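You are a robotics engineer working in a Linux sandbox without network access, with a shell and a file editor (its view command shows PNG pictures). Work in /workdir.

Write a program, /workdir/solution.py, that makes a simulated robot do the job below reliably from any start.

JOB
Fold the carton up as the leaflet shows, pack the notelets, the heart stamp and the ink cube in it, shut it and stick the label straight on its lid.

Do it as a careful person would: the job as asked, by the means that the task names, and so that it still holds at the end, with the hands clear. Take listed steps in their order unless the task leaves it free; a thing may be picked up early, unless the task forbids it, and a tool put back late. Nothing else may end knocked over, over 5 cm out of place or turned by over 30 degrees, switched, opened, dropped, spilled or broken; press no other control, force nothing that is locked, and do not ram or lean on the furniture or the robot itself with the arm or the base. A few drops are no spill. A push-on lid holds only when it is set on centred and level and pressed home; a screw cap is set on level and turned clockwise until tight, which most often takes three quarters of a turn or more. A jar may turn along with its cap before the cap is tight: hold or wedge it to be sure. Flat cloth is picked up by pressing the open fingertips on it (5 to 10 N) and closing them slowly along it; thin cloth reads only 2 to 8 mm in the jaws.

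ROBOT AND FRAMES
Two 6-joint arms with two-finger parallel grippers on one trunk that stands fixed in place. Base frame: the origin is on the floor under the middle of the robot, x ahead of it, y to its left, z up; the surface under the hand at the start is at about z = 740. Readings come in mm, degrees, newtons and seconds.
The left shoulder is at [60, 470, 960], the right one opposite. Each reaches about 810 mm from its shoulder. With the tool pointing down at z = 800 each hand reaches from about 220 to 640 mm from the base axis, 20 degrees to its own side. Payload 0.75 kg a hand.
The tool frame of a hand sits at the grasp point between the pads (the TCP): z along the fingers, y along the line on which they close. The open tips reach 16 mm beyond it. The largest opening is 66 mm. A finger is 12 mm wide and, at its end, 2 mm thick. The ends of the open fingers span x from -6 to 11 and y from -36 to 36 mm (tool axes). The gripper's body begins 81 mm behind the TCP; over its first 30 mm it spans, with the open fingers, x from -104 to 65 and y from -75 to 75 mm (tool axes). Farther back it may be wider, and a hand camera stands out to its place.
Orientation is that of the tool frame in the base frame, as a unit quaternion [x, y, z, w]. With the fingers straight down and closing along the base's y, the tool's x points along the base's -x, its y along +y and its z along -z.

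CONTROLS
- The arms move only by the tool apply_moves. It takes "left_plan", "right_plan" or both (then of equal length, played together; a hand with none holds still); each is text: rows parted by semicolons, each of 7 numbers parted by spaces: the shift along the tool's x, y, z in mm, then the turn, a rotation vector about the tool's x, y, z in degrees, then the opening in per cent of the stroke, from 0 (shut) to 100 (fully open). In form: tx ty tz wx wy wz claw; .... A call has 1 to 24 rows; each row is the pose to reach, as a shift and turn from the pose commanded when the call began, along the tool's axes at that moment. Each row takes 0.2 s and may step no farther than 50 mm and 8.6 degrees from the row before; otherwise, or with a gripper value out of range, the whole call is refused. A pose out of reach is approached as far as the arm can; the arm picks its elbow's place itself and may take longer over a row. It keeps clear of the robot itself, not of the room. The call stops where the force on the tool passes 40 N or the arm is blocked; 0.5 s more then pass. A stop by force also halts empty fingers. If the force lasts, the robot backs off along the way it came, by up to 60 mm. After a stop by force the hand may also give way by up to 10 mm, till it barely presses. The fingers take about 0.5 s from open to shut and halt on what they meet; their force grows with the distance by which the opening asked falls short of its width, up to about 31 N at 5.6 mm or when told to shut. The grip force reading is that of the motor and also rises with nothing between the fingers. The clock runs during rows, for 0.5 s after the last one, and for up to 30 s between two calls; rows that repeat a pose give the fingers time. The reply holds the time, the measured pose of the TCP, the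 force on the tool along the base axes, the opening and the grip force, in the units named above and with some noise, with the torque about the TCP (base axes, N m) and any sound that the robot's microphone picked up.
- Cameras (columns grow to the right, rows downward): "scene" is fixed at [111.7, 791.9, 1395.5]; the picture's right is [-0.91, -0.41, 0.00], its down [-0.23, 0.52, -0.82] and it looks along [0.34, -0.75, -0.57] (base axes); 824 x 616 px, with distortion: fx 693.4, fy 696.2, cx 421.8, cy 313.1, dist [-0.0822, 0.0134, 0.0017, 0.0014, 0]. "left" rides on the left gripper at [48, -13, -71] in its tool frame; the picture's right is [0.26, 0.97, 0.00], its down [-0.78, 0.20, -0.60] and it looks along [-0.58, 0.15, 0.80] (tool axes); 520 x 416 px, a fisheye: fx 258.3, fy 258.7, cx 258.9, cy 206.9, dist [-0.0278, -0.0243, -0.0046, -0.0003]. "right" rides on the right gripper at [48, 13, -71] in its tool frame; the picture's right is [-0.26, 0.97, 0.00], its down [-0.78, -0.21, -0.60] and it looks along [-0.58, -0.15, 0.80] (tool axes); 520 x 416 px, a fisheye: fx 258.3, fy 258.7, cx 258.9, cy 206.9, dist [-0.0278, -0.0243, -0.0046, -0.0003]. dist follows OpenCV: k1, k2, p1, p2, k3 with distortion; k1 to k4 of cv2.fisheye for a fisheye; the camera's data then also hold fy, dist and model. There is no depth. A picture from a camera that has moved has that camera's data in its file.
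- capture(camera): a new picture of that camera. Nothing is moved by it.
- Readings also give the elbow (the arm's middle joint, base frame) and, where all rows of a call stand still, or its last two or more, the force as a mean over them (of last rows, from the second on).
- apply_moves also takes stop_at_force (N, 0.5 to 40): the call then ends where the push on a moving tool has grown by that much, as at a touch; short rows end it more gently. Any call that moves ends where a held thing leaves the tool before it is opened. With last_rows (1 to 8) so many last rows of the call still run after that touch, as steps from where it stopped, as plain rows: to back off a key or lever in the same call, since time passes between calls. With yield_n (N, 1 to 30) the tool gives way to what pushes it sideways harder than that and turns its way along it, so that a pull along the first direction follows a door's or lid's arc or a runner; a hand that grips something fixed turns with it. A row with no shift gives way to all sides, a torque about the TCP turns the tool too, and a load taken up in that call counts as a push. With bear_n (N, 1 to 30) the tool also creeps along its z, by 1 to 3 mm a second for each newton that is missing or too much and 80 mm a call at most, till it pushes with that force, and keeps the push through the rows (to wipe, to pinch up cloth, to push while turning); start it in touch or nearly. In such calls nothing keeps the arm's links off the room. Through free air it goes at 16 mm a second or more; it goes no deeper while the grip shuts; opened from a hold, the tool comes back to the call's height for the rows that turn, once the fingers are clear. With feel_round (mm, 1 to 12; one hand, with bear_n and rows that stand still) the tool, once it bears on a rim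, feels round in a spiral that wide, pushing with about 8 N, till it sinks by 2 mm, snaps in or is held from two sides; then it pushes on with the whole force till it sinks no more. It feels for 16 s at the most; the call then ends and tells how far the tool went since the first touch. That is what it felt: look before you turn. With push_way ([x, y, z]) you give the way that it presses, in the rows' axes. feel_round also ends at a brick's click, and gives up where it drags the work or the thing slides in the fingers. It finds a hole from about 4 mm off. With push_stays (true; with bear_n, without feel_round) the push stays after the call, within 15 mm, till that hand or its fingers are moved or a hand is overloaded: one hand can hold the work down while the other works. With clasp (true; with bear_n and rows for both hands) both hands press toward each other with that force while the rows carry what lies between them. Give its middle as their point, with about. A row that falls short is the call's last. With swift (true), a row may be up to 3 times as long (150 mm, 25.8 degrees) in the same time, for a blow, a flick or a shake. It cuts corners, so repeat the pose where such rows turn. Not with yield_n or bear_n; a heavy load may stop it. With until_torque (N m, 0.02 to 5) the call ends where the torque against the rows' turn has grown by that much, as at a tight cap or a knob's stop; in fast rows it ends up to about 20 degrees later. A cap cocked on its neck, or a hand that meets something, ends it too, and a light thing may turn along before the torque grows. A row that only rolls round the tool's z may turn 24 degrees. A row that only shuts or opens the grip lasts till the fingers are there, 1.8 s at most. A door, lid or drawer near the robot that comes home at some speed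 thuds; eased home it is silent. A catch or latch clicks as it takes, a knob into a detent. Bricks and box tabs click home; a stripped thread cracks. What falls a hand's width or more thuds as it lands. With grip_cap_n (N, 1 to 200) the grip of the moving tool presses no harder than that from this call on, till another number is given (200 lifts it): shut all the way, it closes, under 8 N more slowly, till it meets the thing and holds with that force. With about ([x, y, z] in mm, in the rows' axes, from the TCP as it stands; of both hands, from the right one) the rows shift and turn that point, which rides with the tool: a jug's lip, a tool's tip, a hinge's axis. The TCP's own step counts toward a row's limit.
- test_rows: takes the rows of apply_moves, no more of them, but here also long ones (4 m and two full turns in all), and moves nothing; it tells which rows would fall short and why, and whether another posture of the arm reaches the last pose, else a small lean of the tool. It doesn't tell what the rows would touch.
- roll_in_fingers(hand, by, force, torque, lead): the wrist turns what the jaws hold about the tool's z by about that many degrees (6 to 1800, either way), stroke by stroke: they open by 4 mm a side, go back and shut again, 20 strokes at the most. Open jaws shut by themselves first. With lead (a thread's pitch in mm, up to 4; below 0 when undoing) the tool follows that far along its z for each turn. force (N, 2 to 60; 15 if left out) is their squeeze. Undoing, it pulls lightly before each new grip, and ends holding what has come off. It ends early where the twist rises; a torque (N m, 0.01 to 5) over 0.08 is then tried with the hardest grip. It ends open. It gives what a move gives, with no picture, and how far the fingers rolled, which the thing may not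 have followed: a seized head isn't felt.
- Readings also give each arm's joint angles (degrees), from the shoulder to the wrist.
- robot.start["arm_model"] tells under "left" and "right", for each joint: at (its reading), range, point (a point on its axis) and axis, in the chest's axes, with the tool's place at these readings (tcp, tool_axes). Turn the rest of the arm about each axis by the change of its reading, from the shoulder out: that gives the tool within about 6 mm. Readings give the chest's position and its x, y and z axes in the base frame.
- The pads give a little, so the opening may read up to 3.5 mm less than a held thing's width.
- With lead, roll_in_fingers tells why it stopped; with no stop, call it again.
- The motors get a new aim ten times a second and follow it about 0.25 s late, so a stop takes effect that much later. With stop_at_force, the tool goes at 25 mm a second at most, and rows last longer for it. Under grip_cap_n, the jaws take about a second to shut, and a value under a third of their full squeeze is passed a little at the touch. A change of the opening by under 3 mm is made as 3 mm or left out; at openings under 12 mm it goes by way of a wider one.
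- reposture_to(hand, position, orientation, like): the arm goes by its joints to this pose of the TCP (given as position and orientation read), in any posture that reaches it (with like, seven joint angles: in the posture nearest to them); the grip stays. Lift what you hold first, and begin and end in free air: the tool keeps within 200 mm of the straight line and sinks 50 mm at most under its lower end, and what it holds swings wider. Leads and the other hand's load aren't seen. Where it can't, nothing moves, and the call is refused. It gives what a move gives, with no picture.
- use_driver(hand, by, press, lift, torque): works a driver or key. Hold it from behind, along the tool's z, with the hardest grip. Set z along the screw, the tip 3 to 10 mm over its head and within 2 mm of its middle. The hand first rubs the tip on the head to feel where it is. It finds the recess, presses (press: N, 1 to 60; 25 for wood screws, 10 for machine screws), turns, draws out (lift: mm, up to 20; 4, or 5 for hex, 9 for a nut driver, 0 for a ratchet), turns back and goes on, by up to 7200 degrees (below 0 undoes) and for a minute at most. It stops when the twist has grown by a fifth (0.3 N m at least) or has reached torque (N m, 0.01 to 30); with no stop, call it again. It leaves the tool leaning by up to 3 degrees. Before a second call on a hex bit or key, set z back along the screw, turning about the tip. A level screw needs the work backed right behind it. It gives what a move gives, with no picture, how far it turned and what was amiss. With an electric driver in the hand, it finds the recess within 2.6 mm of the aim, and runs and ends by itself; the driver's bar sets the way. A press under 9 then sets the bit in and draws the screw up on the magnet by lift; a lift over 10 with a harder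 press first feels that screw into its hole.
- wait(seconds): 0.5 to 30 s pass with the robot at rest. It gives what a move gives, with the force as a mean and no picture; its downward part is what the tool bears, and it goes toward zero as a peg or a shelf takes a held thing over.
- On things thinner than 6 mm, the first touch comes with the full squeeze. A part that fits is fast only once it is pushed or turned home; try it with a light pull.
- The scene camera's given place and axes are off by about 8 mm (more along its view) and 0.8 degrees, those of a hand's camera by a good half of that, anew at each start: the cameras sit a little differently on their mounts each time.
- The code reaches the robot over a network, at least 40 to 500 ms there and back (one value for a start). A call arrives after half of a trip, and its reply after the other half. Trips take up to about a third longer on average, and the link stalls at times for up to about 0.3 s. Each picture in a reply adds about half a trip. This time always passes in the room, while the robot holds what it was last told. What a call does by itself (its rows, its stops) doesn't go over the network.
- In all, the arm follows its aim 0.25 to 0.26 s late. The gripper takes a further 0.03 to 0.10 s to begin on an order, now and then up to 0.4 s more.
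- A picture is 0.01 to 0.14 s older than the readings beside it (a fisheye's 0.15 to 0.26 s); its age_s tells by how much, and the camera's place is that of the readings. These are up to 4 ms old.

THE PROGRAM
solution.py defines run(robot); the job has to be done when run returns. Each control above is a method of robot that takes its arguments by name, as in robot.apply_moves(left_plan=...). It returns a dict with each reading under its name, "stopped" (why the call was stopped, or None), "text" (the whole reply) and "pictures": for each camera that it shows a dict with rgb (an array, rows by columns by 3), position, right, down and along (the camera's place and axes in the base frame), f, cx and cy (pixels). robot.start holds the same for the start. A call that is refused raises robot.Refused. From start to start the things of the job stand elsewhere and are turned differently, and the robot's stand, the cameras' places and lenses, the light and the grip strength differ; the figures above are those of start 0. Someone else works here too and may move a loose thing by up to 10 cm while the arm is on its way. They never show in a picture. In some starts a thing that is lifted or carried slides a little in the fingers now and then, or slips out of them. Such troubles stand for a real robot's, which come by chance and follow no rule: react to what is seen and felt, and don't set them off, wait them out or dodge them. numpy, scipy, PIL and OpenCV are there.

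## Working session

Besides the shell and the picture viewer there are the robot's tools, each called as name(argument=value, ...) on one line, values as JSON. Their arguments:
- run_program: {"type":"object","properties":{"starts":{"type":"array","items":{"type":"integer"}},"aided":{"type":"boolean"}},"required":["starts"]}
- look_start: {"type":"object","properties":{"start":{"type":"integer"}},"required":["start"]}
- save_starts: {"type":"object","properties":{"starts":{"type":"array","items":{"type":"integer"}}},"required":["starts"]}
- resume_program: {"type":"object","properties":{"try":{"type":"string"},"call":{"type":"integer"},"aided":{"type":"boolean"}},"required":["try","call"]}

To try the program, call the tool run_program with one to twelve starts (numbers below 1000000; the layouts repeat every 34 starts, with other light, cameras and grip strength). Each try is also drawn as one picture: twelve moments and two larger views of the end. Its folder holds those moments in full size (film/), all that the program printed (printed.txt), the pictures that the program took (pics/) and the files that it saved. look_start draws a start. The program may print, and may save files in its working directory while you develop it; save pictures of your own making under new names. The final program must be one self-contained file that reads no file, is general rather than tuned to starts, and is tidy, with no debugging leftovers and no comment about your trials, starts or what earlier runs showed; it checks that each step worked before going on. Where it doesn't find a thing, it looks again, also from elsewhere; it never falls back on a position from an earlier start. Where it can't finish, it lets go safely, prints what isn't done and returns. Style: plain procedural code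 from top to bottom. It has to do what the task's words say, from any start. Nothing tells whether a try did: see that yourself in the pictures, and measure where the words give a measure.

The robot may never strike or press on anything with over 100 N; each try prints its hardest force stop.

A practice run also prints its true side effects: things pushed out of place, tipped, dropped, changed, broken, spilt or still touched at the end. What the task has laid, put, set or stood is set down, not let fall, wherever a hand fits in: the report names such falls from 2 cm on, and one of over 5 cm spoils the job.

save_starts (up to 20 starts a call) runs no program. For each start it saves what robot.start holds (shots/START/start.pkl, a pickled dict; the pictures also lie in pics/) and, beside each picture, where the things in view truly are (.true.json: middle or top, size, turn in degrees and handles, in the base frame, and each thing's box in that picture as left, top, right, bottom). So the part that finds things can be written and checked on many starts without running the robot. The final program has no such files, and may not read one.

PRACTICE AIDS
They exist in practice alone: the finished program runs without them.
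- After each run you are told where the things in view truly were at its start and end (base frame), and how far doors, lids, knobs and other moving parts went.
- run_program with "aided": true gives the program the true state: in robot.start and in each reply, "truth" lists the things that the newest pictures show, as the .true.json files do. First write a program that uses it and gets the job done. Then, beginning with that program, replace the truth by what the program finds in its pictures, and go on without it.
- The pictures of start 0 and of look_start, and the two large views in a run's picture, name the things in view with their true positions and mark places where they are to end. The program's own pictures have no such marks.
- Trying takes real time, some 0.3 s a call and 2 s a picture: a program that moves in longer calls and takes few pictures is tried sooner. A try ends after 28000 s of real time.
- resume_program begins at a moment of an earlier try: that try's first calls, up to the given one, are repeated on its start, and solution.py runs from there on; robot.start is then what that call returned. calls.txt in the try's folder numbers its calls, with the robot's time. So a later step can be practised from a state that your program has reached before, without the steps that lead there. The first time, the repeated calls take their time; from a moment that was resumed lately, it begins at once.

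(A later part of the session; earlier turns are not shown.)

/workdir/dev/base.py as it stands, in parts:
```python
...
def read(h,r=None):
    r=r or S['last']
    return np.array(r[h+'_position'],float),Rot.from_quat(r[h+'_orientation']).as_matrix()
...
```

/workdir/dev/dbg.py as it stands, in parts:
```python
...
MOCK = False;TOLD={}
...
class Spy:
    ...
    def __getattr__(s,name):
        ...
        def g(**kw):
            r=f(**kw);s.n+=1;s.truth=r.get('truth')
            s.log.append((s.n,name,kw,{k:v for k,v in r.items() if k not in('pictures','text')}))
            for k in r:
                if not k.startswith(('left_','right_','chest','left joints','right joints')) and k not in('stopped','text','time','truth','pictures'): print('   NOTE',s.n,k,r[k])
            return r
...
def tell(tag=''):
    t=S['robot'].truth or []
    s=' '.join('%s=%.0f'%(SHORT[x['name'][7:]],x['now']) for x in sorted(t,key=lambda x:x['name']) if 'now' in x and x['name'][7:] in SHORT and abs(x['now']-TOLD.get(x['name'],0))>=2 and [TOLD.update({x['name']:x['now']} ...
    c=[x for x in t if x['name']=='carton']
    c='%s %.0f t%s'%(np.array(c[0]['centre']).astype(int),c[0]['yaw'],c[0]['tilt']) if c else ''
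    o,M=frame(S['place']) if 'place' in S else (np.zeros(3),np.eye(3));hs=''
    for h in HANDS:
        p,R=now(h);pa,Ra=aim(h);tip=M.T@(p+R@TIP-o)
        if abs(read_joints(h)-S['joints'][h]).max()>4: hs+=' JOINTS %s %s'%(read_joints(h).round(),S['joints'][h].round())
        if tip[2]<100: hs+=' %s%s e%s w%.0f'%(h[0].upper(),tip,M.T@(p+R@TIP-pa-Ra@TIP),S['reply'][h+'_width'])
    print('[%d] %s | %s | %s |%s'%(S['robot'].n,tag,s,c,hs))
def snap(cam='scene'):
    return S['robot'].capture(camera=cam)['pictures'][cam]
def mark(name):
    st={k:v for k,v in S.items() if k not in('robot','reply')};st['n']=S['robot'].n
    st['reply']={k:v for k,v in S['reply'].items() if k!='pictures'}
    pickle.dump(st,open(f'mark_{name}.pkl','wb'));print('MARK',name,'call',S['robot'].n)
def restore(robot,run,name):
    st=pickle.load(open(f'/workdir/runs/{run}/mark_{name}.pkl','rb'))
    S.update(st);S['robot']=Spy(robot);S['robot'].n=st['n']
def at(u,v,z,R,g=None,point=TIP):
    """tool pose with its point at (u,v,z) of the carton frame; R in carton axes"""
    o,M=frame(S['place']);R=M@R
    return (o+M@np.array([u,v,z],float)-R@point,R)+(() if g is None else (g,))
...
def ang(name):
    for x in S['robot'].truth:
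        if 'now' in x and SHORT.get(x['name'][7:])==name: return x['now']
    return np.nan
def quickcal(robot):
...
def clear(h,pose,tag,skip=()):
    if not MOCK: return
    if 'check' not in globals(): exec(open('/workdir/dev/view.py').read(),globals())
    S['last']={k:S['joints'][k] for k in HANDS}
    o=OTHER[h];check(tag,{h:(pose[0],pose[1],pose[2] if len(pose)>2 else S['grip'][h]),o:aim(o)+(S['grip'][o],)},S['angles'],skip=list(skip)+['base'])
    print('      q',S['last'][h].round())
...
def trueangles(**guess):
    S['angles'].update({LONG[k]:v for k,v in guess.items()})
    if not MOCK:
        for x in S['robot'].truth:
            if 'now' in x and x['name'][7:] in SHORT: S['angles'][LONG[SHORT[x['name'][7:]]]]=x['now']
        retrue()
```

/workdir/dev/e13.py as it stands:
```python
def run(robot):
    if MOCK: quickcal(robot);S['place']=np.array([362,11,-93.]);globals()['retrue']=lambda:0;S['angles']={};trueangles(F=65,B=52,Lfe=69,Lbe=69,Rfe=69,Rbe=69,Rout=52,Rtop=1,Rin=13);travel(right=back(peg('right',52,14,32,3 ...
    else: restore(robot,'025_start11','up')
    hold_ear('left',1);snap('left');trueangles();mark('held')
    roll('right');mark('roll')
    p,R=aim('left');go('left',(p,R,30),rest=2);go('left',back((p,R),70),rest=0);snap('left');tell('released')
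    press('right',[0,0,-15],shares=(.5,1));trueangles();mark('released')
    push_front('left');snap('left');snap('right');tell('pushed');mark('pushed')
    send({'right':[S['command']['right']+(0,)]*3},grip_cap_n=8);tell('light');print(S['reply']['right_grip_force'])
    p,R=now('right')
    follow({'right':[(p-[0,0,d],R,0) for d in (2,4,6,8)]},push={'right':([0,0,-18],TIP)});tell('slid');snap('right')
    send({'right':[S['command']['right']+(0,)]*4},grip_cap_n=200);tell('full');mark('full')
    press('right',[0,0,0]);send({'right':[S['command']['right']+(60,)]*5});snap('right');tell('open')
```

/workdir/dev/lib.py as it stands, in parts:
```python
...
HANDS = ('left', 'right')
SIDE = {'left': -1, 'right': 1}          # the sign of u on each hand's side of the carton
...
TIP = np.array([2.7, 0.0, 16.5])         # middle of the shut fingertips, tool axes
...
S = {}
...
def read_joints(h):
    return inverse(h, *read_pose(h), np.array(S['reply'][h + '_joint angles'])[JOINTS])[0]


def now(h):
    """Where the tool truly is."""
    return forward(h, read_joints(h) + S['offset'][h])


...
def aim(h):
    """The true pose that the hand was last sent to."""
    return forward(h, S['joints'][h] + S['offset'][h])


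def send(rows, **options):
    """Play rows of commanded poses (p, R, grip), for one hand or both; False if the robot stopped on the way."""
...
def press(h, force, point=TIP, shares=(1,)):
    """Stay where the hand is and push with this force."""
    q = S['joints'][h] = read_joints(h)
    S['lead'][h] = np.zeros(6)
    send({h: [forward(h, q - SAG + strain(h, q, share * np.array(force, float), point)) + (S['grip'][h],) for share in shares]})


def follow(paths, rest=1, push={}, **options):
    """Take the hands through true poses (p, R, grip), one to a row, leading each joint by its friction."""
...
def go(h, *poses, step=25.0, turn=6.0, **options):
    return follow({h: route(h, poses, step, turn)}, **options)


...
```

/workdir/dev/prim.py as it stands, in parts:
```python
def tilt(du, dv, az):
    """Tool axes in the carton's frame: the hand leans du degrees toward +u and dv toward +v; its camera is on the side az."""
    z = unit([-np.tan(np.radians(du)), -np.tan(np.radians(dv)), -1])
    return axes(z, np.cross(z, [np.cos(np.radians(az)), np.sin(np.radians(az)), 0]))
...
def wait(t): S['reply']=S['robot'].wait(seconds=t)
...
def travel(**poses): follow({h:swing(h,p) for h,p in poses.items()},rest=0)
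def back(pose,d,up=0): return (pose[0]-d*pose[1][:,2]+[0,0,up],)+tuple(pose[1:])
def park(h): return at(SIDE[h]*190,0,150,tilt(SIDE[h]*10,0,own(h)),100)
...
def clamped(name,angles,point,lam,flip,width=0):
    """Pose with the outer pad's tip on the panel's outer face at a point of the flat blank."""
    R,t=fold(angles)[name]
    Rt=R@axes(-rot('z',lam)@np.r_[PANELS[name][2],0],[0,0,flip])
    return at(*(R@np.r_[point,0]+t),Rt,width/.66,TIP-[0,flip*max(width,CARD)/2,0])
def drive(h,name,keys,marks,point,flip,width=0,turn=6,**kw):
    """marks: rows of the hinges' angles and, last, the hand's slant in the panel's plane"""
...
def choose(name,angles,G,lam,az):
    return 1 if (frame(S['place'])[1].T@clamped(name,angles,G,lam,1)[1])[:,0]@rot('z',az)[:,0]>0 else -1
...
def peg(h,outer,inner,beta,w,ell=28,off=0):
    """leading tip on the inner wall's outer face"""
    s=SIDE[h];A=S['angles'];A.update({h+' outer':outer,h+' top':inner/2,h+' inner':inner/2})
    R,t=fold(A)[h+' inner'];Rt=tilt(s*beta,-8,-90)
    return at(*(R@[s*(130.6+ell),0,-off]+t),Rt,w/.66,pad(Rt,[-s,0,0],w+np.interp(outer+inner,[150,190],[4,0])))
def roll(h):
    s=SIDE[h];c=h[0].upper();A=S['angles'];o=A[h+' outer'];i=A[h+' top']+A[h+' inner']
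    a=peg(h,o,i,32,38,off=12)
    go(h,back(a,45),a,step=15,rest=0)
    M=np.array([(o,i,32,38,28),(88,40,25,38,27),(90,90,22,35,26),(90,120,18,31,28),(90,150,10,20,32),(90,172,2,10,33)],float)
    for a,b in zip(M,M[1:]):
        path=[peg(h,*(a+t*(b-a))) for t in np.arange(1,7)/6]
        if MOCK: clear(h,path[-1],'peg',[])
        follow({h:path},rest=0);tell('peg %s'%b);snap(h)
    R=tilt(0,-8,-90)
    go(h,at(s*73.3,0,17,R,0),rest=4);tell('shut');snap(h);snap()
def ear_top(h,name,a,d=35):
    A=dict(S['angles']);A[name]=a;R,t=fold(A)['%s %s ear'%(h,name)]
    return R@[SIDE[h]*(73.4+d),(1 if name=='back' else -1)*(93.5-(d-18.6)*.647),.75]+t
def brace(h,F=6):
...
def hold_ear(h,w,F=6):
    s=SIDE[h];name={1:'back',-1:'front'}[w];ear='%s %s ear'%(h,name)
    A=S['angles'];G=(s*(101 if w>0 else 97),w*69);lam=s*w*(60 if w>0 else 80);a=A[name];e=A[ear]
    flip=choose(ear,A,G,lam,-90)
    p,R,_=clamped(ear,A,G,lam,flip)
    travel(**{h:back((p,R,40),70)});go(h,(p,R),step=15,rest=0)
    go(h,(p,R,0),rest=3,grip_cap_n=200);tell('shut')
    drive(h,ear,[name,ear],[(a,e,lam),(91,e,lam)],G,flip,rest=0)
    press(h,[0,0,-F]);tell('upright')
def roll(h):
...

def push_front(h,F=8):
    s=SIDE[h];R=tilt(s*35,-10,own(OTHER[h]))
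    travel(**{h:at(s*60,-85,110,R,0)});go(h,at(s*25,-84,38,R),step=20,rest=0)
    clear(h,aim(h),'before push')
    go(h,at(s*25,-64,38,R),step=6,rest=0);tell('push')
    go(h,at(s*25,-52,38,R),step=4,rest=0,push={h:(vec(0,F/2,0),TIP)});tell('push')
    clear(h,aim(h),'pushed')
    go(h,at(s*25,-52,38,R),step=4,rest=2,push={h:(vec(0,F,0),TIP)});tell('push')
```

View /tmp/m.png

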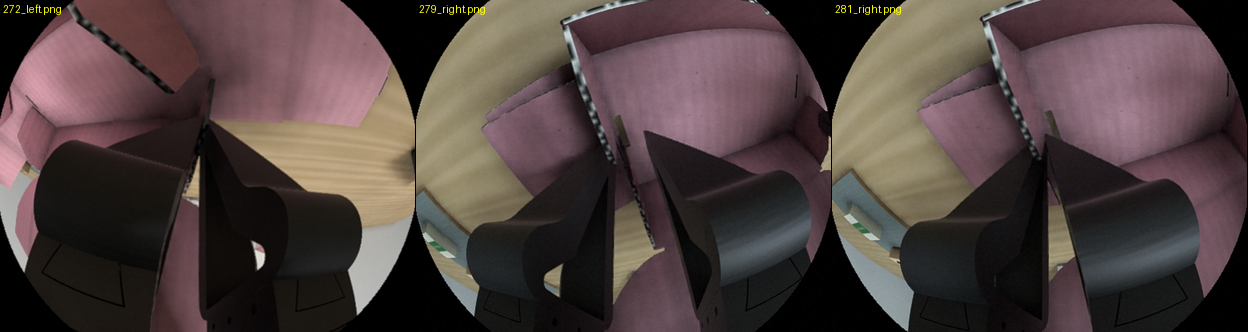

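```bash
cd /workdir/dev; python3 - <<'E'
s=open('dbg.py').read()
s=s.replace("'truth','pictures')","'truth','pictures','taken')")
open('dbg.py','w').write(s)
s=open('prim.py').read()
s=s.replace("[(a,e,lam),(91,e,lam)]","[(a,e,lam),(86,e,lam)]")
i=s.rindex('def roll(h):');j=s.index('def push_front')
s=s[:i]+'''def roll(h):
    s=SIDE[h];c=h[0].upper();A=S['angles']
    a=peg(h,35,14,32,38,off=14)
    go(h,back(a,30,30),a,step=15,rest=0);snap(h);tell('under')
    M=np.array([(35,14,32,38,28),(60,16,30,38,28),(88,40,25,38,28),(90,90,22,39,30),(90,120,18,36,33),(90,145,12,26,36),(90,165,6,14,36)],float)
    for a,b in zip(M,M[1:]):
        path=[peg(h,*(a+t*(b-a))) for t in np.arange(1,7)/6]
        if MOCK: clear(h,path[-1],'peg',[])
        follow({h:path},rest=0);tell('peg %s'%b[:2])
        if b[1] in(16,90): snap(h)
    R=tilt(0,-8,-90)
    go(h,at(s*73,0,17,R,0),rest=4);tell('shut');snap(h)

'''+s[j:]
open('prim.py','w').write(s)
E
./b e13.py 11 60 | grep -v "^\[" | grep -c .
```

```text
27
```

resume_program(try="025_start11", call=222, aided=true)

```text
start 11: the program ran to its end; ended at 482 s after 36 calls; force stops 0; side effects: stationery box front is still touched; stationery box right inner is still touched; stationery box flap is still touched; picture: runs/027_start11/film.png
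truly, at the start (base frame, mm): carton middle [362.0, 33.0, 741.0], turned -90.0 degrees; notelets middle [407.0, -319.0, 755.0], turned -87.0 degrees; carton inside top [366.0, 33.0, 742.0], turned -90.0 degrees; heart stamp middle [497.0, -330.0, 757.0], turned -98.0 degrees; ink cube middle [577.0, -316.0, 755.0], turned -85.0 degrees; label middle [378.0, 384.0, 815.0], turned -123.0 degrees; carton left outer wall middle [362.0, 134.0, 741.0], turned to -0.0 degrees (shut 90.0, open 0.0); carton left front ear middle [292.0, 126.0, 741.0], turned to -0.0 degrees (shut 90.0, open 0.0); carton left wall top middle [362.0, 162.0, 741.0], turned to -0.0 degrees (shut 90.0, open 0.0); carton front wall middle [291.0, 33.0, 741.0], turned to 0.0 degrees (shut 90.0, open 0.0); carton left inner wall middle [362.0, 188.0, 741.0], turned to -0.0 degrees (shut 90.0, open 0.0); carton left back ear middle [431.0, 126.0, 741.0], turned to 0.0 degrees (shut 90.0, open 0.0); carton back wall middle [433.0, 33.0, 741.0], turned to -0.0 degrees (shut 90.0, open 0.0); carton right front ear middle [292.0, -60.0, 741.0], turned to -0.0 degrees (shut 90.0, open 0.0); carton left lid wing middle [504.0, 119.0, 741.0], turned to 0.0 degrees (shut 90.0, open 0.0); carton right outer wall middle [362.0, -68.0, 741.0], turned to -0.0 degrees (shut 90.0, open 0.0)
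truly, at the end (base frame, mm): carton middle [410.0, -3.0, 742.0], turned -106.0 degrees; carton inside top [414.0, -5.0, 743.0], turned -106.0 degrees; heart stamp middle [497.0, -330.0, 757.0], turned -98.0 degrees; ink cube middle [577.0, -316.0, 755.0], turned -85.0 degrees; label middle [378.0, 384.0, 815.0], turned -123.0 degrees; carton right outer wall middle [389.0, -77.0, 768.0], turned to 89.0 degrees (shut 90.0, open 0.0); carton right inner wall middle [392.0, -67.0, 771.0], turned to 98.2 degrees (shut 90.0, open 0.0); carton right wall top middle [390.0, -75.0, 794.0], turned to 67.2 degrees (shut 90.0, open 0.0); carton right front ear middle [356.0, -65.0, 771.0], turned to 89.0 degrees (shut 90.0, open 0.0); carton right back ear middle [419.0, -82.0, 768.0], turned to 89.2 degrees (shut 90.0, open 0.0); carton left front ear middle [396.0, 84.0, 769.0], turned to 69.0 degrees (shut 90.0, open 0.0); carton front wall middle [358.0, 11.0, 765.0], turned to 70.6 degrees (shut 90.0, open 0.0); carton right lid wing middle [442.0, -100.0, 838.0], turned to 1.1 degrees (shut 90.0, open 0.0); carton back wall middle [457.0, -16.0, 767.0], turned to 82.4 degrees (shut 90.0, open 0.0); carton left outer wall middle [437.0, 94.0, 741.0], turned to 0.8 degrees (shut 90.0, open 0.0); carton left back ear middle [461.0, 66.0, 766.0], turned to 67.7 degrees (shut 90.0, open 0.0)
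truly, parts that move: carton left outer wall turns from 90 (shut) to 0 (open) degrees: -0 at the start, -0 to 1.8 on the way, 0.8 at the end; carton left front ear turns from 90 (shut) to 0 (open) degrees: -0 at the start, -0 to 69.1 on the way, 69 at the end; carton left wall top turns from 90 (shut) to 0 (open) degrees: -0 at the start, -0 to 1 on the way, 0.9 at the end; carton front wall turns from 90 (shut) to 0 (open) degrees: 0 at the start, 0 to 70.7 on the way, 70.6 at the end; carton left inner wall turns from 90 (shut) to 0 (open) degrees: -0 at the start, -0 to -0 on the way, -0 at the end; carton left back ear turns from 90 (shut) to 0 (open) degrees: 0 at the start, 0 to 69.9 on the way, 67.7 at the end; carton back wall turns from 90 (shut) to 0 (open) degrees: -0 at the start, -0 to 84.8 on the way, 82.4 at the end; carton right front ear turns from 90 (shut) to 0 (open) degrees: -0 at the start, -0 to 90 on the way, 89 at the end
[-0.5  0.9  2.2] w38
[231] peg [60. 16.] | Rout=62 | [364  10 741] -91 t0 | L[-84.8  21.4  26.7] e[-1.3 -0.9  0. ] w1 R[128.5   0.6  67.6] e[0.3 0.6 2.5] w38
[233] peg [88. 40.] | Rbe=90 Rin=22 Rout=90 Rtop=8 | [363  10 741] -92 t0 | L[-84.9  21.3  26.7] e[-1.4 -1.1  0. ] w1 R[79.5  0.2 71.2] e[1.2 0.2 2.2] w38
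[234] peg [90. 90.] | Rfe=90 Rin=34 Rtop=49 | [363  10 741] -92 t0 | L[-84.9  21.3  26.7] e[-1.4 -1.1  0. ] w1 R[61.2  1.  51.2] e[0.4 1.  3.8] w38
[236] peg [ 90. 120.] | Rtop=81 | [363  10 741] -92 t0 | L[-85.   21.3  26.7] e[-1.5 -1.1  0. ] w1 R[59.1  1.4 35.4] e[-0.6  1.4  3.6] w35
[237] peg [ 90. 145.] | Rin=59 Rtop=85 | [364  12 741] -92 t0 | L[-85.8  22.1  26.6] e[-2.4 -0.3 -0.1] w1 R[62.1  2.9 24.5] e[-0.3  2.9  4.1] w25
[238] peg [ 90. 165.] | Rin=84 | [364  14 741] -93 t0 | L[-87.4  23.2  26.9] e[-4.   0.9  0.2] w1 R[65.9 -0.3 18.9] e[-1.9 -0.3  2.8] w14
[239] shut | Rin=108 Rtop=72 | [366  10 743] -90 t1 | L[-86.1  22.3  26.7] e[-2.6 -0.1  0. ] w1 R[72.2  5.6 22.6] e[-0.8  5.6  5.6] w6
MARK roll call 240
[243] released |  | [367   9 743] -90 t2 | L[-97.4  -3.1  91.4] e[-1.   2.3  1.7] w20 R[72.5  6.6 23.2] e[-0.5  6.6  6.2] w6
MARK released call 244
[247] push | F=67 | [368   7 742] -89 t1 | L[-20.6 -71.1  41.4] e[ 4.4 -7.2  3.4] w0 R[75.8  1.9 21. ] e[ 2.9  1.4 -2.3] w6
[248] push | F=70 | [378   3 742] -93 t1 | L[-20.5 -55.9  42.3] e[ 4.5 -3.9  4.4] w0 R[79.8  7.5 20.9] e[ 6.9  7.  -2.4] w6
[249] push |  | [384   3 743] -97 t1 | L[-24.7 -45.8  42.9] e[0.3 6.2 4.9] w0 JOINTS [ 55.  41.  84. -10.  49.  70.] [ 57.  41.  83. -10.  49.  66.] R[79.3  8.5 22.3] e[ 6.4  8.  -0.9] w6
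[251] pushed |  | [385   3 743] -97 t2 | L[-24.7 -45.8  42.9] e[0.3 6.2 4.9] w0 JOINTS [ 55.  41.  84. -10.  49.  70.] [ 57.  41.  83. -10.  49.  66.] R[79.3  8.5 22.3] e[ 6.4  8.  -0.9] w6
MARK pushed call 251
[252] light |  | [386   3 743] -97 t2 | L[-25.9 -43.3  43.1] e[-0.8  8.7  5.1] w0 JOINTS [ 55.  41.  84. -10.  49.  70.] [ 57.  41.  83. -10.  49.  66.] R[78.9  9.2 22.7] e[ 5.9  8.6 -0.5] w7
9.1
[253] slid |  | [395  -3 741] -99 t0 | L[-33.6 -30.3  43.1] e[-8.6 21.7  5.1] w0 R[85.5 15.2 12.4] e[ 6.6  6.  -2.4] w8
[255] full |  | [395  -4 741] -99 t0 | L[-33.6 -30.1  43.1] e[-8.6 21.9  5.1] w0 R[85.6 15.3 11.9] e[ 6.7  6.1 -2.9] w6
MARK full call 255
[258] open | B=82 Rin=98 Rtop=67 | [410  -3 742] -106 t1 | JOINTS [ 49.  29. 112.  74.  13.  72.] [ 53.  30. 112.  75.  15.  70.] L[-46.5  -9.2  43.7] e[-21.5  42.8   5.7] w0 R[88.5 18.2 12.9] e[2.9 2.9 1. ] w39
```

```bash
cd /workdir/runs; ls 027_start11/pics/*.png | tail -12; python3 -c "
from PIL import Image
import glob
P=sorted(glob.glob('027_start11/pics/*right.png'))[-5:]
print(P)
ims=[Image.open('025_start11/pics/278_right.png').crop((170,60,330,220)),Image.open('026_start11/pics/281_right.png').crop((180,90,340,250))]+[Image.open(p).crop((150,60,310,220)) for p in P[1:]]
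W=Image.new('RGB',(1200,800))
for i,im in enumerate(ims): W.paste(im.resize((400,400),Image.BICUBIC),(i%3*400,i//3*400))
W.save('/tmp/m.png')"
```

```text
027_start11/pics/266_left.png
027_start11/pics/272_left.png
027_start11/pics/274_right.png
027_start11/pics/276_right.png
027_start11/pics/279_right.png
027_start11/pics/285_right.png
027_start11/pics/288_left.png
027_start11/pics/295_left.png
027_start11/pics/296_right.png
027_start11/pics/299_right.png
027_start11/pics/304_right.png
['027_start11/pics/279_right.png', '027_start11/pics/285_right.png', '027_start11/pics/296_right.png', '027_start11/pics/299_right.png', '027_start11/pics/304_right.png']
```

View /tmp/m.png

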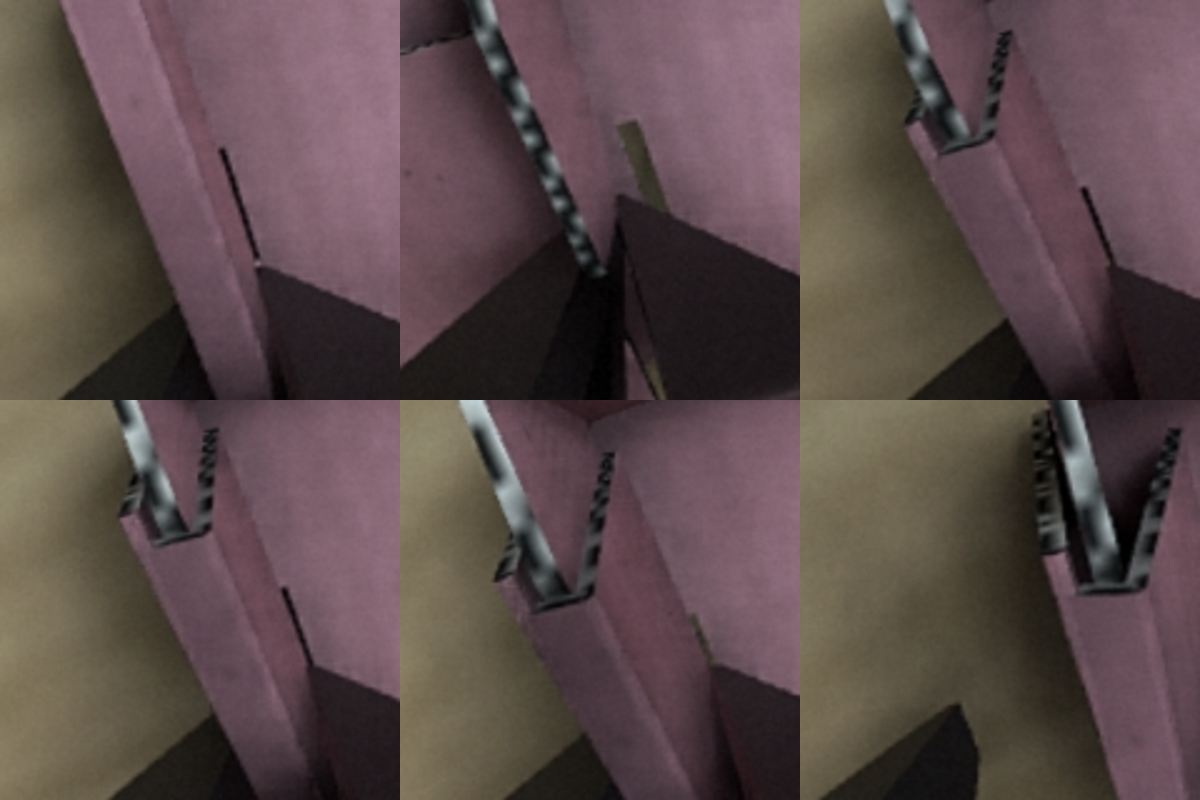

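```bash
cd /workdir/dev; cat >> dbg.py <<'E'
def angs(*names):
    return ' '.join('%s=%.1f'%(n,ang(n)) for n in names)
def resync(robot):
    """after a resume from a call without a mark"""
    S['reply']=robot.start
    for h in HANDS:
        S['joints'][h]=read_joints(h);S['lead'][h]=np.zeros(6);S['grip'][h]=min(100,robot.start[h+'_width']/.66)
E
cat > e14.py <<'E'
def run(robot):
    if MOCK: quickcal(robot);S['place']=np.array([362,11,-93.]);globals()['retrue']=lambda:0;S['angles']={};trueangles(F=65,B=52,Lfe=69,Lbe=69,Rfe=69,Rbe=69,Rout=52,Rtop=1,Rin=13);travel(right=back(peg('right',52,14,32,38,off=12),45))
    else: restore(robot,'027_start11','held')
    h='right';s=1
    a=peg(h,35,14,32,38,off=14)
    go(h,back(a,30,30),a,step=15,rest=0)
    M=np.array([(35,14,32,38,28),(60,16,30,38,28),(88,40,25,38,28),(90,90,22,39,30),(90,120,18,36,33),(90,145,12,26,36),(90,160,6,18,36)],float)
    follow({h:[peg(h,*(a+t*(b-a))) for a,b in zip(M,M[1:]) for t in np.arange(1,7)/6]},rest=0)
    def st(tag):
        snap(h);tell(tag);print('     ',angs('Rout','Rtop','Rin','F','B','Rfe','Rbe'),'gf',S['reply'][h+'_grip_force'])
    st('peg');mark('peg')
    R=tilt(0,-8,-90)
    go(h,at(73,0,13,R,14/.66),rest=2);st('14')
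    go(h,at(73,0,13,R,0),rest=8,grip_cap_n=4);st('cap 4');mark('cap4')
    p,R=now(h)
    follow({h:[(p-[0,0,d],R,0) for d in (2,4,6)]},push={h:([0,0,-8],TIP)});st('slid')
    send({h:[S['command'][h]+(0,)]*5},grip_cap_n=10);st('cap 10')
    follow({h:[(p-[0,0,d],R,0) for d in (7,8,9)]},push={h:([0,0,-15],TIP)});st('slid')
    snap();tell();print(angs('F','B'))
E
./b e14.py 11 1
```

```text
start 11 time 61 calls 35
```

resume_program(try="027_start11", call=228, aided=true)

```text
start 11: the program ran to its end; ended at 468 s after 15 calls; force stops 0; side effects: stationery box left back ear is still touched; stationery box right side is still touched; stationery box right inner is still touched; stationery box flap is still touched; picture: runs/028_start11/film.png
truly, at the start (base frame, mm): carton middle [362.0, 33.0, 741.0], turned -90.0 degrees; notelets middle [407.0, -319.0, 755.0], turned -87.0 degrees; carton inside top [366.0, 33.0, 742.0], turned -90.0 degrees; heart stamp middle [497.0, -330.0, 757.0], turned -98.0 degrees; ink cube middle [577.0, -316.0, 755.0], turned -85.0 degrees; label middle [378.0, 384.0, 815.0], turned -123.0 degrees; carton left outer wall middle [362.0, 134.0, 741.0], turned to -0.0 degrees (shut 90.0, open 0.0); carton left front ear middle [292.0, 126.0, 741.0], turned to -0.0 degrees (shut 90.0, open 0.0); carton left wall top middle [362.0, 162.0, 741.0], turned to -0.0 degrees (shut 90.0, open 0.0); carton front wall middle [291.0, 33.0, 741.0], turned to 0.0 degrees (shut 90.0, open 0.0); carton left inner wall middle [362.0, 188.0, 741.0], turned to -0.0 degrees (shut 90.0, open 0.0); carton left back ear middle [431.0, 126.0, 741.0], turned to 0.0 degrees (shut 90.0, open 0.0); carton back wall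 middle [433.0, 33.0, 741.0], turned to -0.0 degrees (shut 90.0, open 0.0); carton right front ear middle [292.0, -60.0, 741.0], turned to -0.0 degrees (shut 90.0, open 0.0); carton left lid wing middle [504.0, 119.0, 741.0], turned to 0.0 degrees (shut 90.0, open 0.0); carton right outer wall middle [362.0, -68.0, 741.0], turned to -0.0 degrees (shut 90.0, open 0.0)
truly, at the end (base frame, mm): carton middle [369.0, 9.0, 741.0], turned -88.0 degrees; notelets middle [407.0, -319.0, 755.0], turned -87.0 degrees; carton inside top [373.0, 9.0, 742.0], turned -88.0 degrees; heart stamp middle [497.0, -330.0, 757.0], turned -98.0 degrees; ink cube middle [577.0, -316.0, 755.0], turned -85.0 degrees; label middle [378.0, 384.0, 815.0], turned -123.0 degrees; carton right outer wall middle [371.0, -67.0, 766.0], turned to 89.5 degrees (shut 90.0, open 0.0); carton right inner wall middle [371.0, -63.0, 767.0], turned to 98.4 degrees (shut 90.0, open 0.0); carton left back ear middle [396.0, 91.0, 766.0], turned to 64.9 degrees (shut 90.0, open 0.0); carton right wall top middle [371.0, -65.0, 791.0], turned to 82.1 degrees (shut 90.0, open 0.0); carton right back ear middle [400.0, -64.0, 766.0], turned to 89.3 degrees (shut 90.0, open 0.0); carton right front ear middle [333.0, -66.0, 770.0], turned to 89.2 degrees (shut 90.0, open 0.0); carton left outer wall middle [365.0, 110.0, 741.0], turned to 0.6 degrees (shut 90.0, open 0.0); carton left front ear middle [326.0, 88.0, 770.0], turned to 69.0 degrees (shut 90.0, open 0.0); carton left wall top middle [364.0, 137.0, 742.0], turned to 0.9 degrees (shut 90.0, open 0.0); carton left lid wing middle [422.0, 96.0, 836.0], turned to 0.4 degrees (shut 90.0, open 0.0)
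truly, parts that move: carton left outer wall turns from 90 (shut) to 0 (open) degrees: -0 at the start, -0 to 0.6 on the way, 0.6 at the end; carton left front ear turns from 90 (shut) to 0 (open) degrees: -0 at the start, -0 to 69.1 on the way, 69 at the end; carton left wall top turns from 90 (shut) to 0 (open) degrees: -0 at the start, -0 to 1 on the way, 0.9 at the end; carton front wall turns from 90 (shut) to 0 (open) degrees: 0 at the start, 0 to 65.3 on the way, 65.3 at the end; carton left inner wall turns from 90 (shut) to 0 (open) degrees: -0 at the start, -0 to -0 on the way, -0 at the end; carton left back ear turns from 90 (shut) to 0 (open) degrees: 0 at the start, 0 to 69.3 on the way, 64.9 at the end; carton back wall turns from 90 (shut) to 0 (open) degrees: -0 at the start, -0 to 84.8 on the way, 84.4 at the end; carton right front ear turns from 90 (shut) to 0 (open) degrees: -0 at the start, -0 to 89.9 on the way, 89.2 at the end
[232] peg | Lbe=69 Lfe=69 Rbe=89 Rfe=89 Rin=77 Rout=89 Rtop=85 | [364  12 741] -92 t0 | L[-86.4  22.6  26.8] e[-3.   0.2  0.1] w1 R[66.4  1.2 20.4] e[-0.4  1.2  3.3] w17
      Rout=89.4 Rtop=85.2 Rin=76.8 F=nan B=nan Rfe=89.1 Rbe=89.3 gf 0.4
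MARK peg call 232
[234] 14 | Lbe=65 Rin=92 Rtop=80 | [369   9 741] -88 t0 | L[-85.9  22.   26.5] e[-2.5 -0.4 -0.2] w1 R[72.5  9.3 20.4] e[-0.5  9.3  7.4] w13
      Rout=89.1 Rtop=79.9 Rin=92.0 F=nan B=nan Rfe=88.9 Rbe=89.2 gf 2.9
[236] cap 4 |  | [369   8 741] -88 t0 | L[-86.   21.9  26.5] e[-2.6 -0.5 -0.2] w1 R[72.3  9.7 20.4] e[-0.7  9.7  7.4] w13
      Rout=89.1 Rtop=79.8 Rin=92.2 F=nan B=nan Rfe=88.9 Rbe=89.2 gf 3.1
MARK cap4 call 236
[238] slid | Rin=97 Rtop=77 | [369   9 741] -88 t0 | L[-86.2  22.   26.5] e[-2.7 -0.4 -0.2] w1 R[72.  10.4 14. ] e[-0.3  0.7 -0.3] w12
      Rout=89.2 Rtop=77.2 Rin=96.6 F=nan B=nan Rfe=89.0 Rbe=89.3 gf 3.0
[240] cap 10 | Rin=104 | [369   9 741] -88 t0 | L[-86.2  22.   26.6] e[-2.7 -0.4 -0.1] w1 R[74.  10.2 11. ] e[ 1.8  0.5 -3.4] w8
      Rout=89.6 Rtop=76.5 Rin=103.9 F=nan B=nan Rfe=89.2 Rbe=89.3 gf 8.7
[242] slid | Rin=99 Rtop=82 | [369   9 741] -88 t0 | L[-86.2  21.9  26.6] e[-2.7 -0.5 -0.1] w1 R[74.   9.9  9. ] e[ 1.7  0.2 -2.4] w8
      Rout=89.5 Rtop=81.6 Rin=98.9 F=nan B=nan Rfe=89.2 Rbe=89.3 gf 9.9
[243]  |  | [369   9 741] -88 t0 | L[-86.2  21.9  26.6] e[-2.7 -0.5 -0.1] w1 R[74.   9.9  9. ] e[ 1.7  0.2 -2.4] w8
F=nan B=nan
```

```bash
cd /workdir/dev; python3 - <<'E'
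s=open('dbg.py').read()
s=s.replace("""    print('[%d] %s | %s | %s |%s'%(S['robot'].n,tag,s,c,hs))""","""    print('[%d] %s | %s | %s |%s'%(S['robot'].n,tag,s,c,hs));mark(S['robot'].n,True)""")
s=s.replace("def mark(name):","def mark(name,quiet=False):")
s=s.replace("""pickle.dump(st,open(f'mark_{name}.pkl','wb'));print('MARK',name,'call',S['robot'].n)""","""pickle.dump(st,open(f'mark_{name}.pkl','wb'))
    if not quiet: print('MARK',name,'call',S['robot'].n)""")
open('dbg.py','w').write(s)
E
cat > e15.py <<'E'
def run(robot):
    restore(robot,'028_start11','cap4')
    h='right';s=1
    def st(tag):
        snap(h);tell(tag);print('     ',angs('Rout','Rtop','Rin'),'gf',S['reply'][h+'_grip_force'])
    p,R=now(h)
    send({h:[S['command'][h]+(0,)]*5},grip_cap_n=10)
    follow({h:[(p-[0,0,d],R,0) for d in (2,4,6,8,9,10)]},push={h:([0,0,-12],TIP)});st('slid')
    follow({h:[(p-[0,0,d],R,0) for d in (11,12,13,14)]},push={h:([0,0,-20],TIP)});st('slid')
    press(h,[0,0,0]);send({h:[S['command'][h]+(20,)]*5});st('open')
    send({h:[S['command'][h]+(60,)]*5});st('open')
E
cat lib.py geo.py dbg.py prim.py e15.py > ../solution.py
```

```text
(no output)
```

resume_program(try="028_start11", call=236, aided=true)

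```text
start 11: the program ran to its end; ended at 474 s after 10 calls; force stops 0; side effects: stationery box left back ear is still touched; stationery box flap is still touched; picture: runs/029_start11/film.png
truly, at the start (base frame, mm): carton middle [362.0, 33.0, 741.0], turned -90.0 degrees; notelets middle [407.0, -319.0, 755.0], turned -87.0 degrees; carton inside top [366.0, 33.0, 742.0], turned -90.0 degrees; heart stamp middle [497.0, -330.0, 757.0], turned -98.0 degrees; ink cube middle [577.0, -316.0, 755.0], turned -85.0 degrees; label middle [378.0, 384.0, 815.0], turned -123.0 degrees; carton left outer wall middle [362.0, 134.0, 741.0], turned to -0.0 degrees (shut 90.0, open 0.0); carton left front ear middle [292.0, 126.0, 741.0], turned to -0.0 degrees (shut 90.0, open 0.0); carton left wall top middle [362.0, 162.0, 741.0], turned to -0.0 degrees (shut 90.0, open 0.0); carton front wall middle [291.0, 33.0, 741.0], turned to 0.0 degrees (shut 90.0, open 0.0); carton left inner wall middle [362.0, 188.0, 741.0], turned to -0.0 degrees (shut 90.0, open 0.0); carton left back ear middle [431.0, 126.0, 741.0], turned to 0.0 degrees (shut 90.0, open 0.0); carton back wall middle [433.0, 33.0, 741.0], turned to -0.0 degrees (shut 90.0, open 0.0); carton right front ear middle [292.0, -60.0, 741.0], turned to -0.0 degrees (shut 90.0, open 0.0); carton left lid wing middle [504.0, 119.0, 741.0], turned to 0.0 degrees (shut 90.0, open 0.0); carton right outer wall middle [362.0, -68.0, 741.0], turned to -0.0 degrees (shut 90.0, open 0.0)
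truly, at the end (base frame, mm): carton middle [370.0, 9.0, 742.0], turned -87.0 degrees; notelets middle [407.0, -319.0, 755.0], turned -87.0 degrees; carton inside top [374.0, 9.0, 743.0], turned -87.0 degrees; heart stamp middle [497.0, -330.0, 757.0], turned -98.0 degrees; ink cube middle [577.0, -316.0, 755.0], turned -85.0 degrees; label middle [378.0, 384.0, 815.0], turned -123.0 degrees; carton right outer wall middle [374.0, -67.0, 768.0], turned to 89.3 degrees (shut 90.0, open 0.0); carton right inner wall middle [374.0, -62.0, 768.0], turned to 92.4 degrees (shut 90.0, open 0.0); carton right wall top middle [375.0, -65.0, 792.0], turned to 86.7 degrees (shut 90.0, open 0.0); carton left back ear middle [397.0, 92.0, 766.0], turned to 64.6 degrees (shut 90.0, open 0.0); carton right back ear middle [402.0, -63.0, 766.0], turned to 89.3 degrees (shut 90.0, open 0.0); carton right front ear middle [336.0, -66.0, 773.0], turned to 89.1 degrees (shut 90.0, open 0.0); carton left outer wall middle [366.0, 110.0, 743.0], turned to 0.6 degrees (shut 90.0, open 0.0); carton left front ear middle [328.0, 88.0, 772.0], turned to 69.0 degrees (shut 90.0, open 0.0); carton left wall top middle [365.0, 137.0, 743.0], turned to 0.9 degrees (shut 90.0, open 0.0); carton left lid wing middle [423.0, 97.0, 836.0], turned to 0.4 degrees (shut 90.0, open 0.0)
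truly, parts that move: carton left outer wall turns from 90 (shut) to 0 (open) degrees: -0 at the start, -0 to 0.6 on the way, 0.6 at the end; carton left front ear turns from 90 (shut) to 0 (open) degrees: -0 at the start, -0 to 69.1 on the way, 69 at the end; carton left wall top turns from 90 (shut) to 0 (open) degrees: -0 at the start, -0 to 1 on the way, 0.9 at the end; carton front wall turns from 90 (shut) to 0 (open) degrees: 0 at the start, 0 to 0 on the way, 0 at the end; carton left inner wall turns from 90 (shut) to 0 (open) degrees: -0 at the start, -0 to -0 on the way, -0 at the end; carton left back ear turns from 90 (shut) to 0 (open) degrees: 0 at the start, 0 to 68.9 on the way, 64.6 at the end; carton back wall turns from 90 (shut) to 0 (open) degrees: -0 at the start, -0 to 84.6 on the way, 84.4 at the end; carton right front ear turns from 90 (shut) to 0 (open) degrees: -0 at the start, -0 to 89.9 on the way, 89.1 at the end
[239] slid | Lbe=65 Lfe=69 Rbe=90 Rfe=90 Rin=96 Rout=90 Rtop=85 | [369   9 741] -88 t0 | L[-87.   22.5  26.6] e[-3.5  0.2 -0.1] w1 R[73.  10.9 18.5] e[0.7 1.2 8.2] w7
      Rout=90.1 Rtop=85.1 Rin=95.5 gf 19.6
   NOTE 240 heard click
[241] slid | Rin=92 Rtop=88 | [369   9 741] -88 t0 | L[-87.   22.6  26.6] e[-3.5  0.3 -0.1] w1 R[73.1 11.5 12.5] e[0.8 1.8 6.2] w7
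      Rout=89.4 Rtop=88.2 Rin=92.4 gf 19.8
[244] open |  | [370   9 742] -88 t1 | L[-86.9  22.5  26.7] e[-3.5  0.2  0. ] w1 R[73.7 11.5 13.1] e[ 0.6 -0.   0.5] w13
      Rout=89.3 Rtop=86.7 Rin=92.4 gf 0.1
[246] open |  | [370   9 742] -87 t2 | L[-86.9  22.5  26.7] e[-3.5  0.2  0. ] w1 R[73.3 12.6 13.1] e[0.2 1.1 0.6] w40
      Rout=89.3 Rtop=86.7 Rin=92.4 gf 0.0
```

```bash
cd /workdir/dev; cat >> prim.py <<'E'

def let_go(h,d=70,w=30):
    p,R=now(h);S['joints'][h]=read_joints(h);go(h,(p,R,w),rest=2,grip_cap_n=200);go(h,back((p,R),d),rest=0)
def upright(h,w,goals):
    s=SIDE[h];name={1:'back',-1:'front'}[w];ear='%s %s ear'%(h,name)
    A=S['angles'];G=(s*(101 if w>0 else 99),w*69);lam=s*w*(60 if w>0 else 85);a=A[name];e=A[ear]
    flip=choose(ear,A,G,lam,-90 if w>0 else 90)
    p,R,_=clamped(ear,A,G,lam,flip)
    travel(**{h:back((p,R,40),70)});go(h,(p,R),step=15,rest=0);clear(h,aim(h),'at ear')
    go(h,(p,R,0),rest=3,grip_cap_n=200);snap(h);tell('shut')
    for g in goals:
        drive(h,ear,[name,ear],[(a,e,lam),(g,e,lam)],G,flip,rest=1,turn=4);a=g;tell('to %d'%g);print(angs('F','B'),S['reply'][h+'_moment'])
E
cat > e16.py <<'E'
def run(robot):
    if MOCK: quickcal(robot);S['place']=np.array([370,9,-87.]);globals()['retrue']=lambda:0;S['angles']={};trueangles(F=65,B=84,Lfe=69,Lbe=69,Rfe=89,Rbe=89,Rout=89,Rtop=88,Rin=92)
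    else: restore(robot,'029_start11',246)
    let_go('right',70,60);travel(right=park('right'))
    let_go('left');travel(left=park('left'));snap('left');tell('free');print(angs('F','B','Rtop'));trueangles()
    upright('left',-1,[72,80,88,96]);snap('left');snap('right');tell('');print(angs('F','B','Rtop'))
    let_go('left');snap('left');tell('free');print(angs('F','B','Rtop'));wait(5);travel(left=park('left'));snap('left');tell('');print(angs('F','B','Rtop'));snap()
E
./b e16.py 11 22 | grep -v "^\["
```

```text
      q [ 59.  33.  98. -17.  42. -85.]
F=0.0 B=-0.0 [0.03, 0.0, 0.01]
left front ear [80. 69. 85.] | L lim 35 plat 67 table 74 | R lim 54 plat 174 table 195 | hands 168
      q [ 56.  35.  94.  -5.  47. -97.]
F=0.0 B=-0.0 [0.03, 0.0, 0.01]
left front ear [88. 69. 85.] | L lim 32 plat 90 table 72 | R lim 54 plat 174 table 195 | hands 164
      q [  52.   38.   88.    4.   54. -106.]
F=0.0 B=-0.0 [0.03, 0.0, 0.01]
left front ear [96. 69. 85.] | L lim 28 plat 112 table 65 | R lim 54 plat 174 table 195 | hands 166
      q [  49.   42.   82.   11.   61. -113.]
F=0.0 B=-0.0 [0.03, 0.0, 0.01]
F=0.0 B=-0.0 Rtop=nan
F=0.0 B=-0.0 Rtop=nan
F=0.0 B=-0.0 Rtop=nan
start 11 time 76 calls 43
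```

resume_program(try="029_start11", call=246, aided=true)

```text
start 11: the program ran to its end; ended at 511 s after 24 calls; force stops 0; side effects: none; picture: runs/030_start11/film.png
truly, at the start (base frame, mm): carton middle [362.0, 33.0, 741.0], turned -90.0 degrees; notelets middle [407.0, -319.0, 755.0], turned -87.0 degrees; carton inside top [366.0, 33.0, 742.0], turned -90.0 degrees; heart stamp middle [497.0, -330.0, 757.0], turned -98.0 degrees; ink cube middle [577.0, -316.0, 755.0], turned -85.0 degrees; label middle [378.0, 384.0, 815.0], turned -123.0 degrees; carton left outer wall middle [362.0, 134.0, 741.0], turned to -0.0 degrees (shut 90.0, open 0.0); carton left front ear middle [292.0, 126.0, 741.0], turned to -0.0 degrees (shut 90.0, open 0.0); carton left wall top middle [362.0, 162.0, 741.0], turned to -0.0 degrees (shut 90.0, open 0.0); carton front wall middle [291.0, 33.0, 741.0], turned to 0.0 degrees (shut 90.0, open 0.0); carton left inner wall middle [362.0, 188.0, 741.0], turned to -0.0 degrees (shut 90.0, open 0.0); carton left back ear middle [431.0, 126.0, 741.0], turned to 0.0 degrees (shut 90.0, open 0.0); carton back wall middle [433.0, 33.0, 741.0], turned to -0.0 degrees (shut 90.0, open 0.0); carton right front ear middle [292.0, -60.0, 741.0], turned to -0.0 degrees (shut 90.0, open 0.0); carton left lid wing middle [504.0, 119.0, 741.0], turned to 0.0 degrees (shut 90.0, open 0.0); carton right outer wall middle [362.0, -68.0, 741.0], turned to -0.0 degrees (shut 90.0, open 0.0)
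truly, at the end (base frame, mm): carton middle [385.0, 4.0, 741.0], turned -84.0 degrees; notelets middle [407.0, -319.0, 755.0], turned -87.0 degrees; carton inside top [389.0, 5.0, 742.0], turned -84.0 degrees; heart stamp middle [497.0, -330.0, 757.0], turned -98.0 degrees; ink cube middle [577.0, -316.0, 755.0], turned -85.0 degrees; label middle [378.0, 384.0, 815.0], turned -123.0 degrees; carton right wall top middle [396.0, -102.0, 782.0], turned to 48.8 degrees (shut 90.0, open 0.0); carton right inner wall middle [393.0, -79.0, 793.0], turned to 59.6 degrees (shut 90.0, open 0.0); carton left inner wall middle [369.0, 158.0, 743.0], turned to -0.0 degrees (shut 90.0, open 0.0); carton left lid wing middle [477.0, 100.0, 819.0], turned to 0.4 degrees (shut 90.0, open 0.0); carton right front ear middle [357.0, -78.0, 769.0], turned to 72.0 degrees (shut 90.0, open 0.0); carton left wall top middle [371.0, 132.0, 742.0], turned to 0.9 degrees (shut 90.0, open 0.0); carton right outer wall middle [394.0, -87.0, 761.0], turned to 51.0 degrees (shut 90.0, open 0.0); carton left front ear middle [340.0, 80.0, 769.0], turned to 69.3 degrees (shut 90.0, open 0.0); carton left back ear middle [421.0, 90.0, 770.0], turned to 64.5 degrees (shut 90.0, open 0.0); carton left outer wall middle [374.0, 105.0, 741.0], turned to 1.0 degrees (shut 90.0, open 0.0)
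truly, parts that move: carton left outer wall turns from 90 (shut) to 0 (open) degrees: -0 at the start, -0 to 1.9 on the way, 1 at the end; carton left front ear turns from 90 (shut) to 0 (open) degrees: -0 at the start, -0 to 74.3 on the way, 69.3 at the end; carton left wall top turns from 90 (shut) to 0 (open) degrees: -0 at the start, -0 to 0.9 on the way, 0.9 at the end; carton front wall turns from 90 (shut) to 0 (open) degrees: 0 at the start, 0 to 70.6 on the way, 70.6 at the end; carton left inner wall turns from 90 (shut) to 0 (open) degrees: -0 at the start, -0 to -0 on the way, -0 at the end; carton left back ear turns from 90 (shut) to 0 (open) degrees: 0 at the start, 0 to 65.2 on the way, 64.5 at the end; carton back wall turns from 90 (shut) to 0 (open) degrees: -0 at the start, -0 to 86.8 on the way, 54.9 at the end; carton right front ear turns from 90 (shut) to 0 (open) degrees: -0 at the start, -0 to 89.9 on the way, 72 at the end
[253] free | Lbe=64 Lfe=69 Rfe=89 Rin=92 Rout=89 Rtop=87 | [370   9 741] -88 t0 |
F=nan B=nan Rtop=86.7
[257] shut | B=87 F=65 | [371   6 741] -89 t0 | L[-80.9 -33.3  33. ] e[1.7 0.6 1.4] w1
[258] to 72 | Lfe=71 | [374   5 745] -86 t3 | L[-77.7 -30.5  35.2] e[ 4.9 -0.1  5.2] w1
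F=66.6 B=86.7 [-0.15, -0.47, -0.07]
[259] to 80 | F=68 | [376   4 742] -86 t2 | L[-74.9 -29.5  33.9] e[ 7.7 -3.1  6.3] w1
F=68.1 B=86.8 [-0.25, -0.45, -0.08]
[260] to 88 |  | [379   4 742] -85 t1 | L[-73.9 -27.1  32.7] e[ 8.7 -4.2  8.2] w1
F=69.3 B=86.8 [-0.3, -0.62, -0.11]
[261] to 96 | F=70 Lfe=74 | [385   4 741] -84 t0 | L[-72.9 -24.   30.8] e[ 9.6 -4.2  9.6] w2
F=70.3 B=86.8 [-0.36, -0.5, -0.08]
[263]  |  | [385   4 741] -84 t0 | L[-72.9 -24.   30.8] e[ 9.6 -4.2  9.6] w2
F=70.4 B=86.8 Rtop=nan
[266] free | B=55 Lfe=69 Rtop=49 | [385   4 741] -84 t0 | L[-76.  -11.7  98.5] e[ 0.3 -0.1 -1.1] w20
F=70.6 B=54.9 Rtop=48.8
[269]  | Rfe=72 Rin=60 Rout=51 | [385   4 741] -84 t0 |
F=nan B=nan Rtop=48.8
```

```bash
cd /workdir; grep -n "MARK" runs/023_start11/printed.txt; cat dev/e11.py; grep -n "held\|free" runs/023_start11/printed.txt | cut -c1-200 | head -8
```

```text
17:MARK walls call 131
24:MARK e2 call 159
32:MARK ears call 195
39:MARK up call 219
def run(robot):
    if MOCK: quickcal(robot)
    else: restore(robot,'005_start11','cal'); S['bias']=np.array([-0.2,-1.7,-0.7]); retrue()
    S['angles']={}
    travel(right=park('right'))
    drag('left',(352,66,-90),-35,5)
    wall('left',-1);travel(right=park('right'));wall('left',1);mark('walls')
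    hold('right',110,0,tilt(40,0,0))
    ear('left',-1);ear('left',1)
    unhold('right');travel(right=park('right'),left=park('left'));snap('left');snap('right');mark('e2')
    drag('left',(352,0,-90),-115,0)
    hold('left',-115,0,tilt(-40,0,180))
    ear('right',-1);ear('right',1)
    unhold('left');travel(right=park('right'),left=park('left'));snap('left');snap('right');snap();mark('ears')
    side_up('right');mark('up')
9:[98] held | Lfe=-4 Rbe=2 Rfe=-1 Rout=2 | [355  56 743] -90 t1 | L[-96.2 -34.6  21.6] e[-3.3 -1.2 -0.8] w1 R[61.3 33.   5.4] e[ 4.5  9.9 -1.2] w0
10:[103] free | F=72 Lfe=7 Rbe=1 Rout=1 | [354  56 741] -90 t0 |
15:[126] held | Lbe=1 Lwing=0 Rbe=-1 Rout=2 Rtop=1 | [355  57 744] -90 t2 | L[-100.    39.5   26.2] e[-1.  -0.5  1.2] w1 R[ 63.8 -11.7   5.4] e[ 6.4  9.5 -1.8] w0
16:[131] free | F=72 Lbe=11 Lwing=0 Rbe=-1 Rwing=1 Rout=1 Rtop=1 | [355  57 741] -90 t0 | L[-149.2   89.8   86.9] e[ 1.  -1.6 -1.8] w27
19:[142] held | F=79 Lbe=11 Lfe=120 Rbe=-1 Rtop=2 | [356  56 741] -90 t0 | L[-61.1 -29.6  28.5] e[0.5 0.3 1.6] w1 R[110.9   2.5   4.5] e[ 2.1  0.7 -2.6] w0
20:[145] free | B=55 F=72 Lfe=69 Rbe=-1 Rwing=1 Rtop=2 | [356  56 741] -90 t0 | R[110.2   1.5   4.5] e[ 2.1  0.8 -2.6] w0
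22:[151] held | B=61 Lbe=120 Lfe=69 Lwing=0 Rbe=-1 Rout=1 Rtop=2 | [356  56 742] -90 t1 | L[-59.5  36.1  32.8] e[0.1 1.  0.7] w1 R[110.2   1.6   4.5] e[ 2.   0.9 -2.5] w0
23:[154] free | Lbe=69 Lfe=69 Lwing=0 lid=-2 Rbe=-1 Rwing=1 Rtop=2 | [356  56 741] -90 t0 | R[109.9   1.6   4.5] e[ 1.9  0.9 -2.5] w0
```

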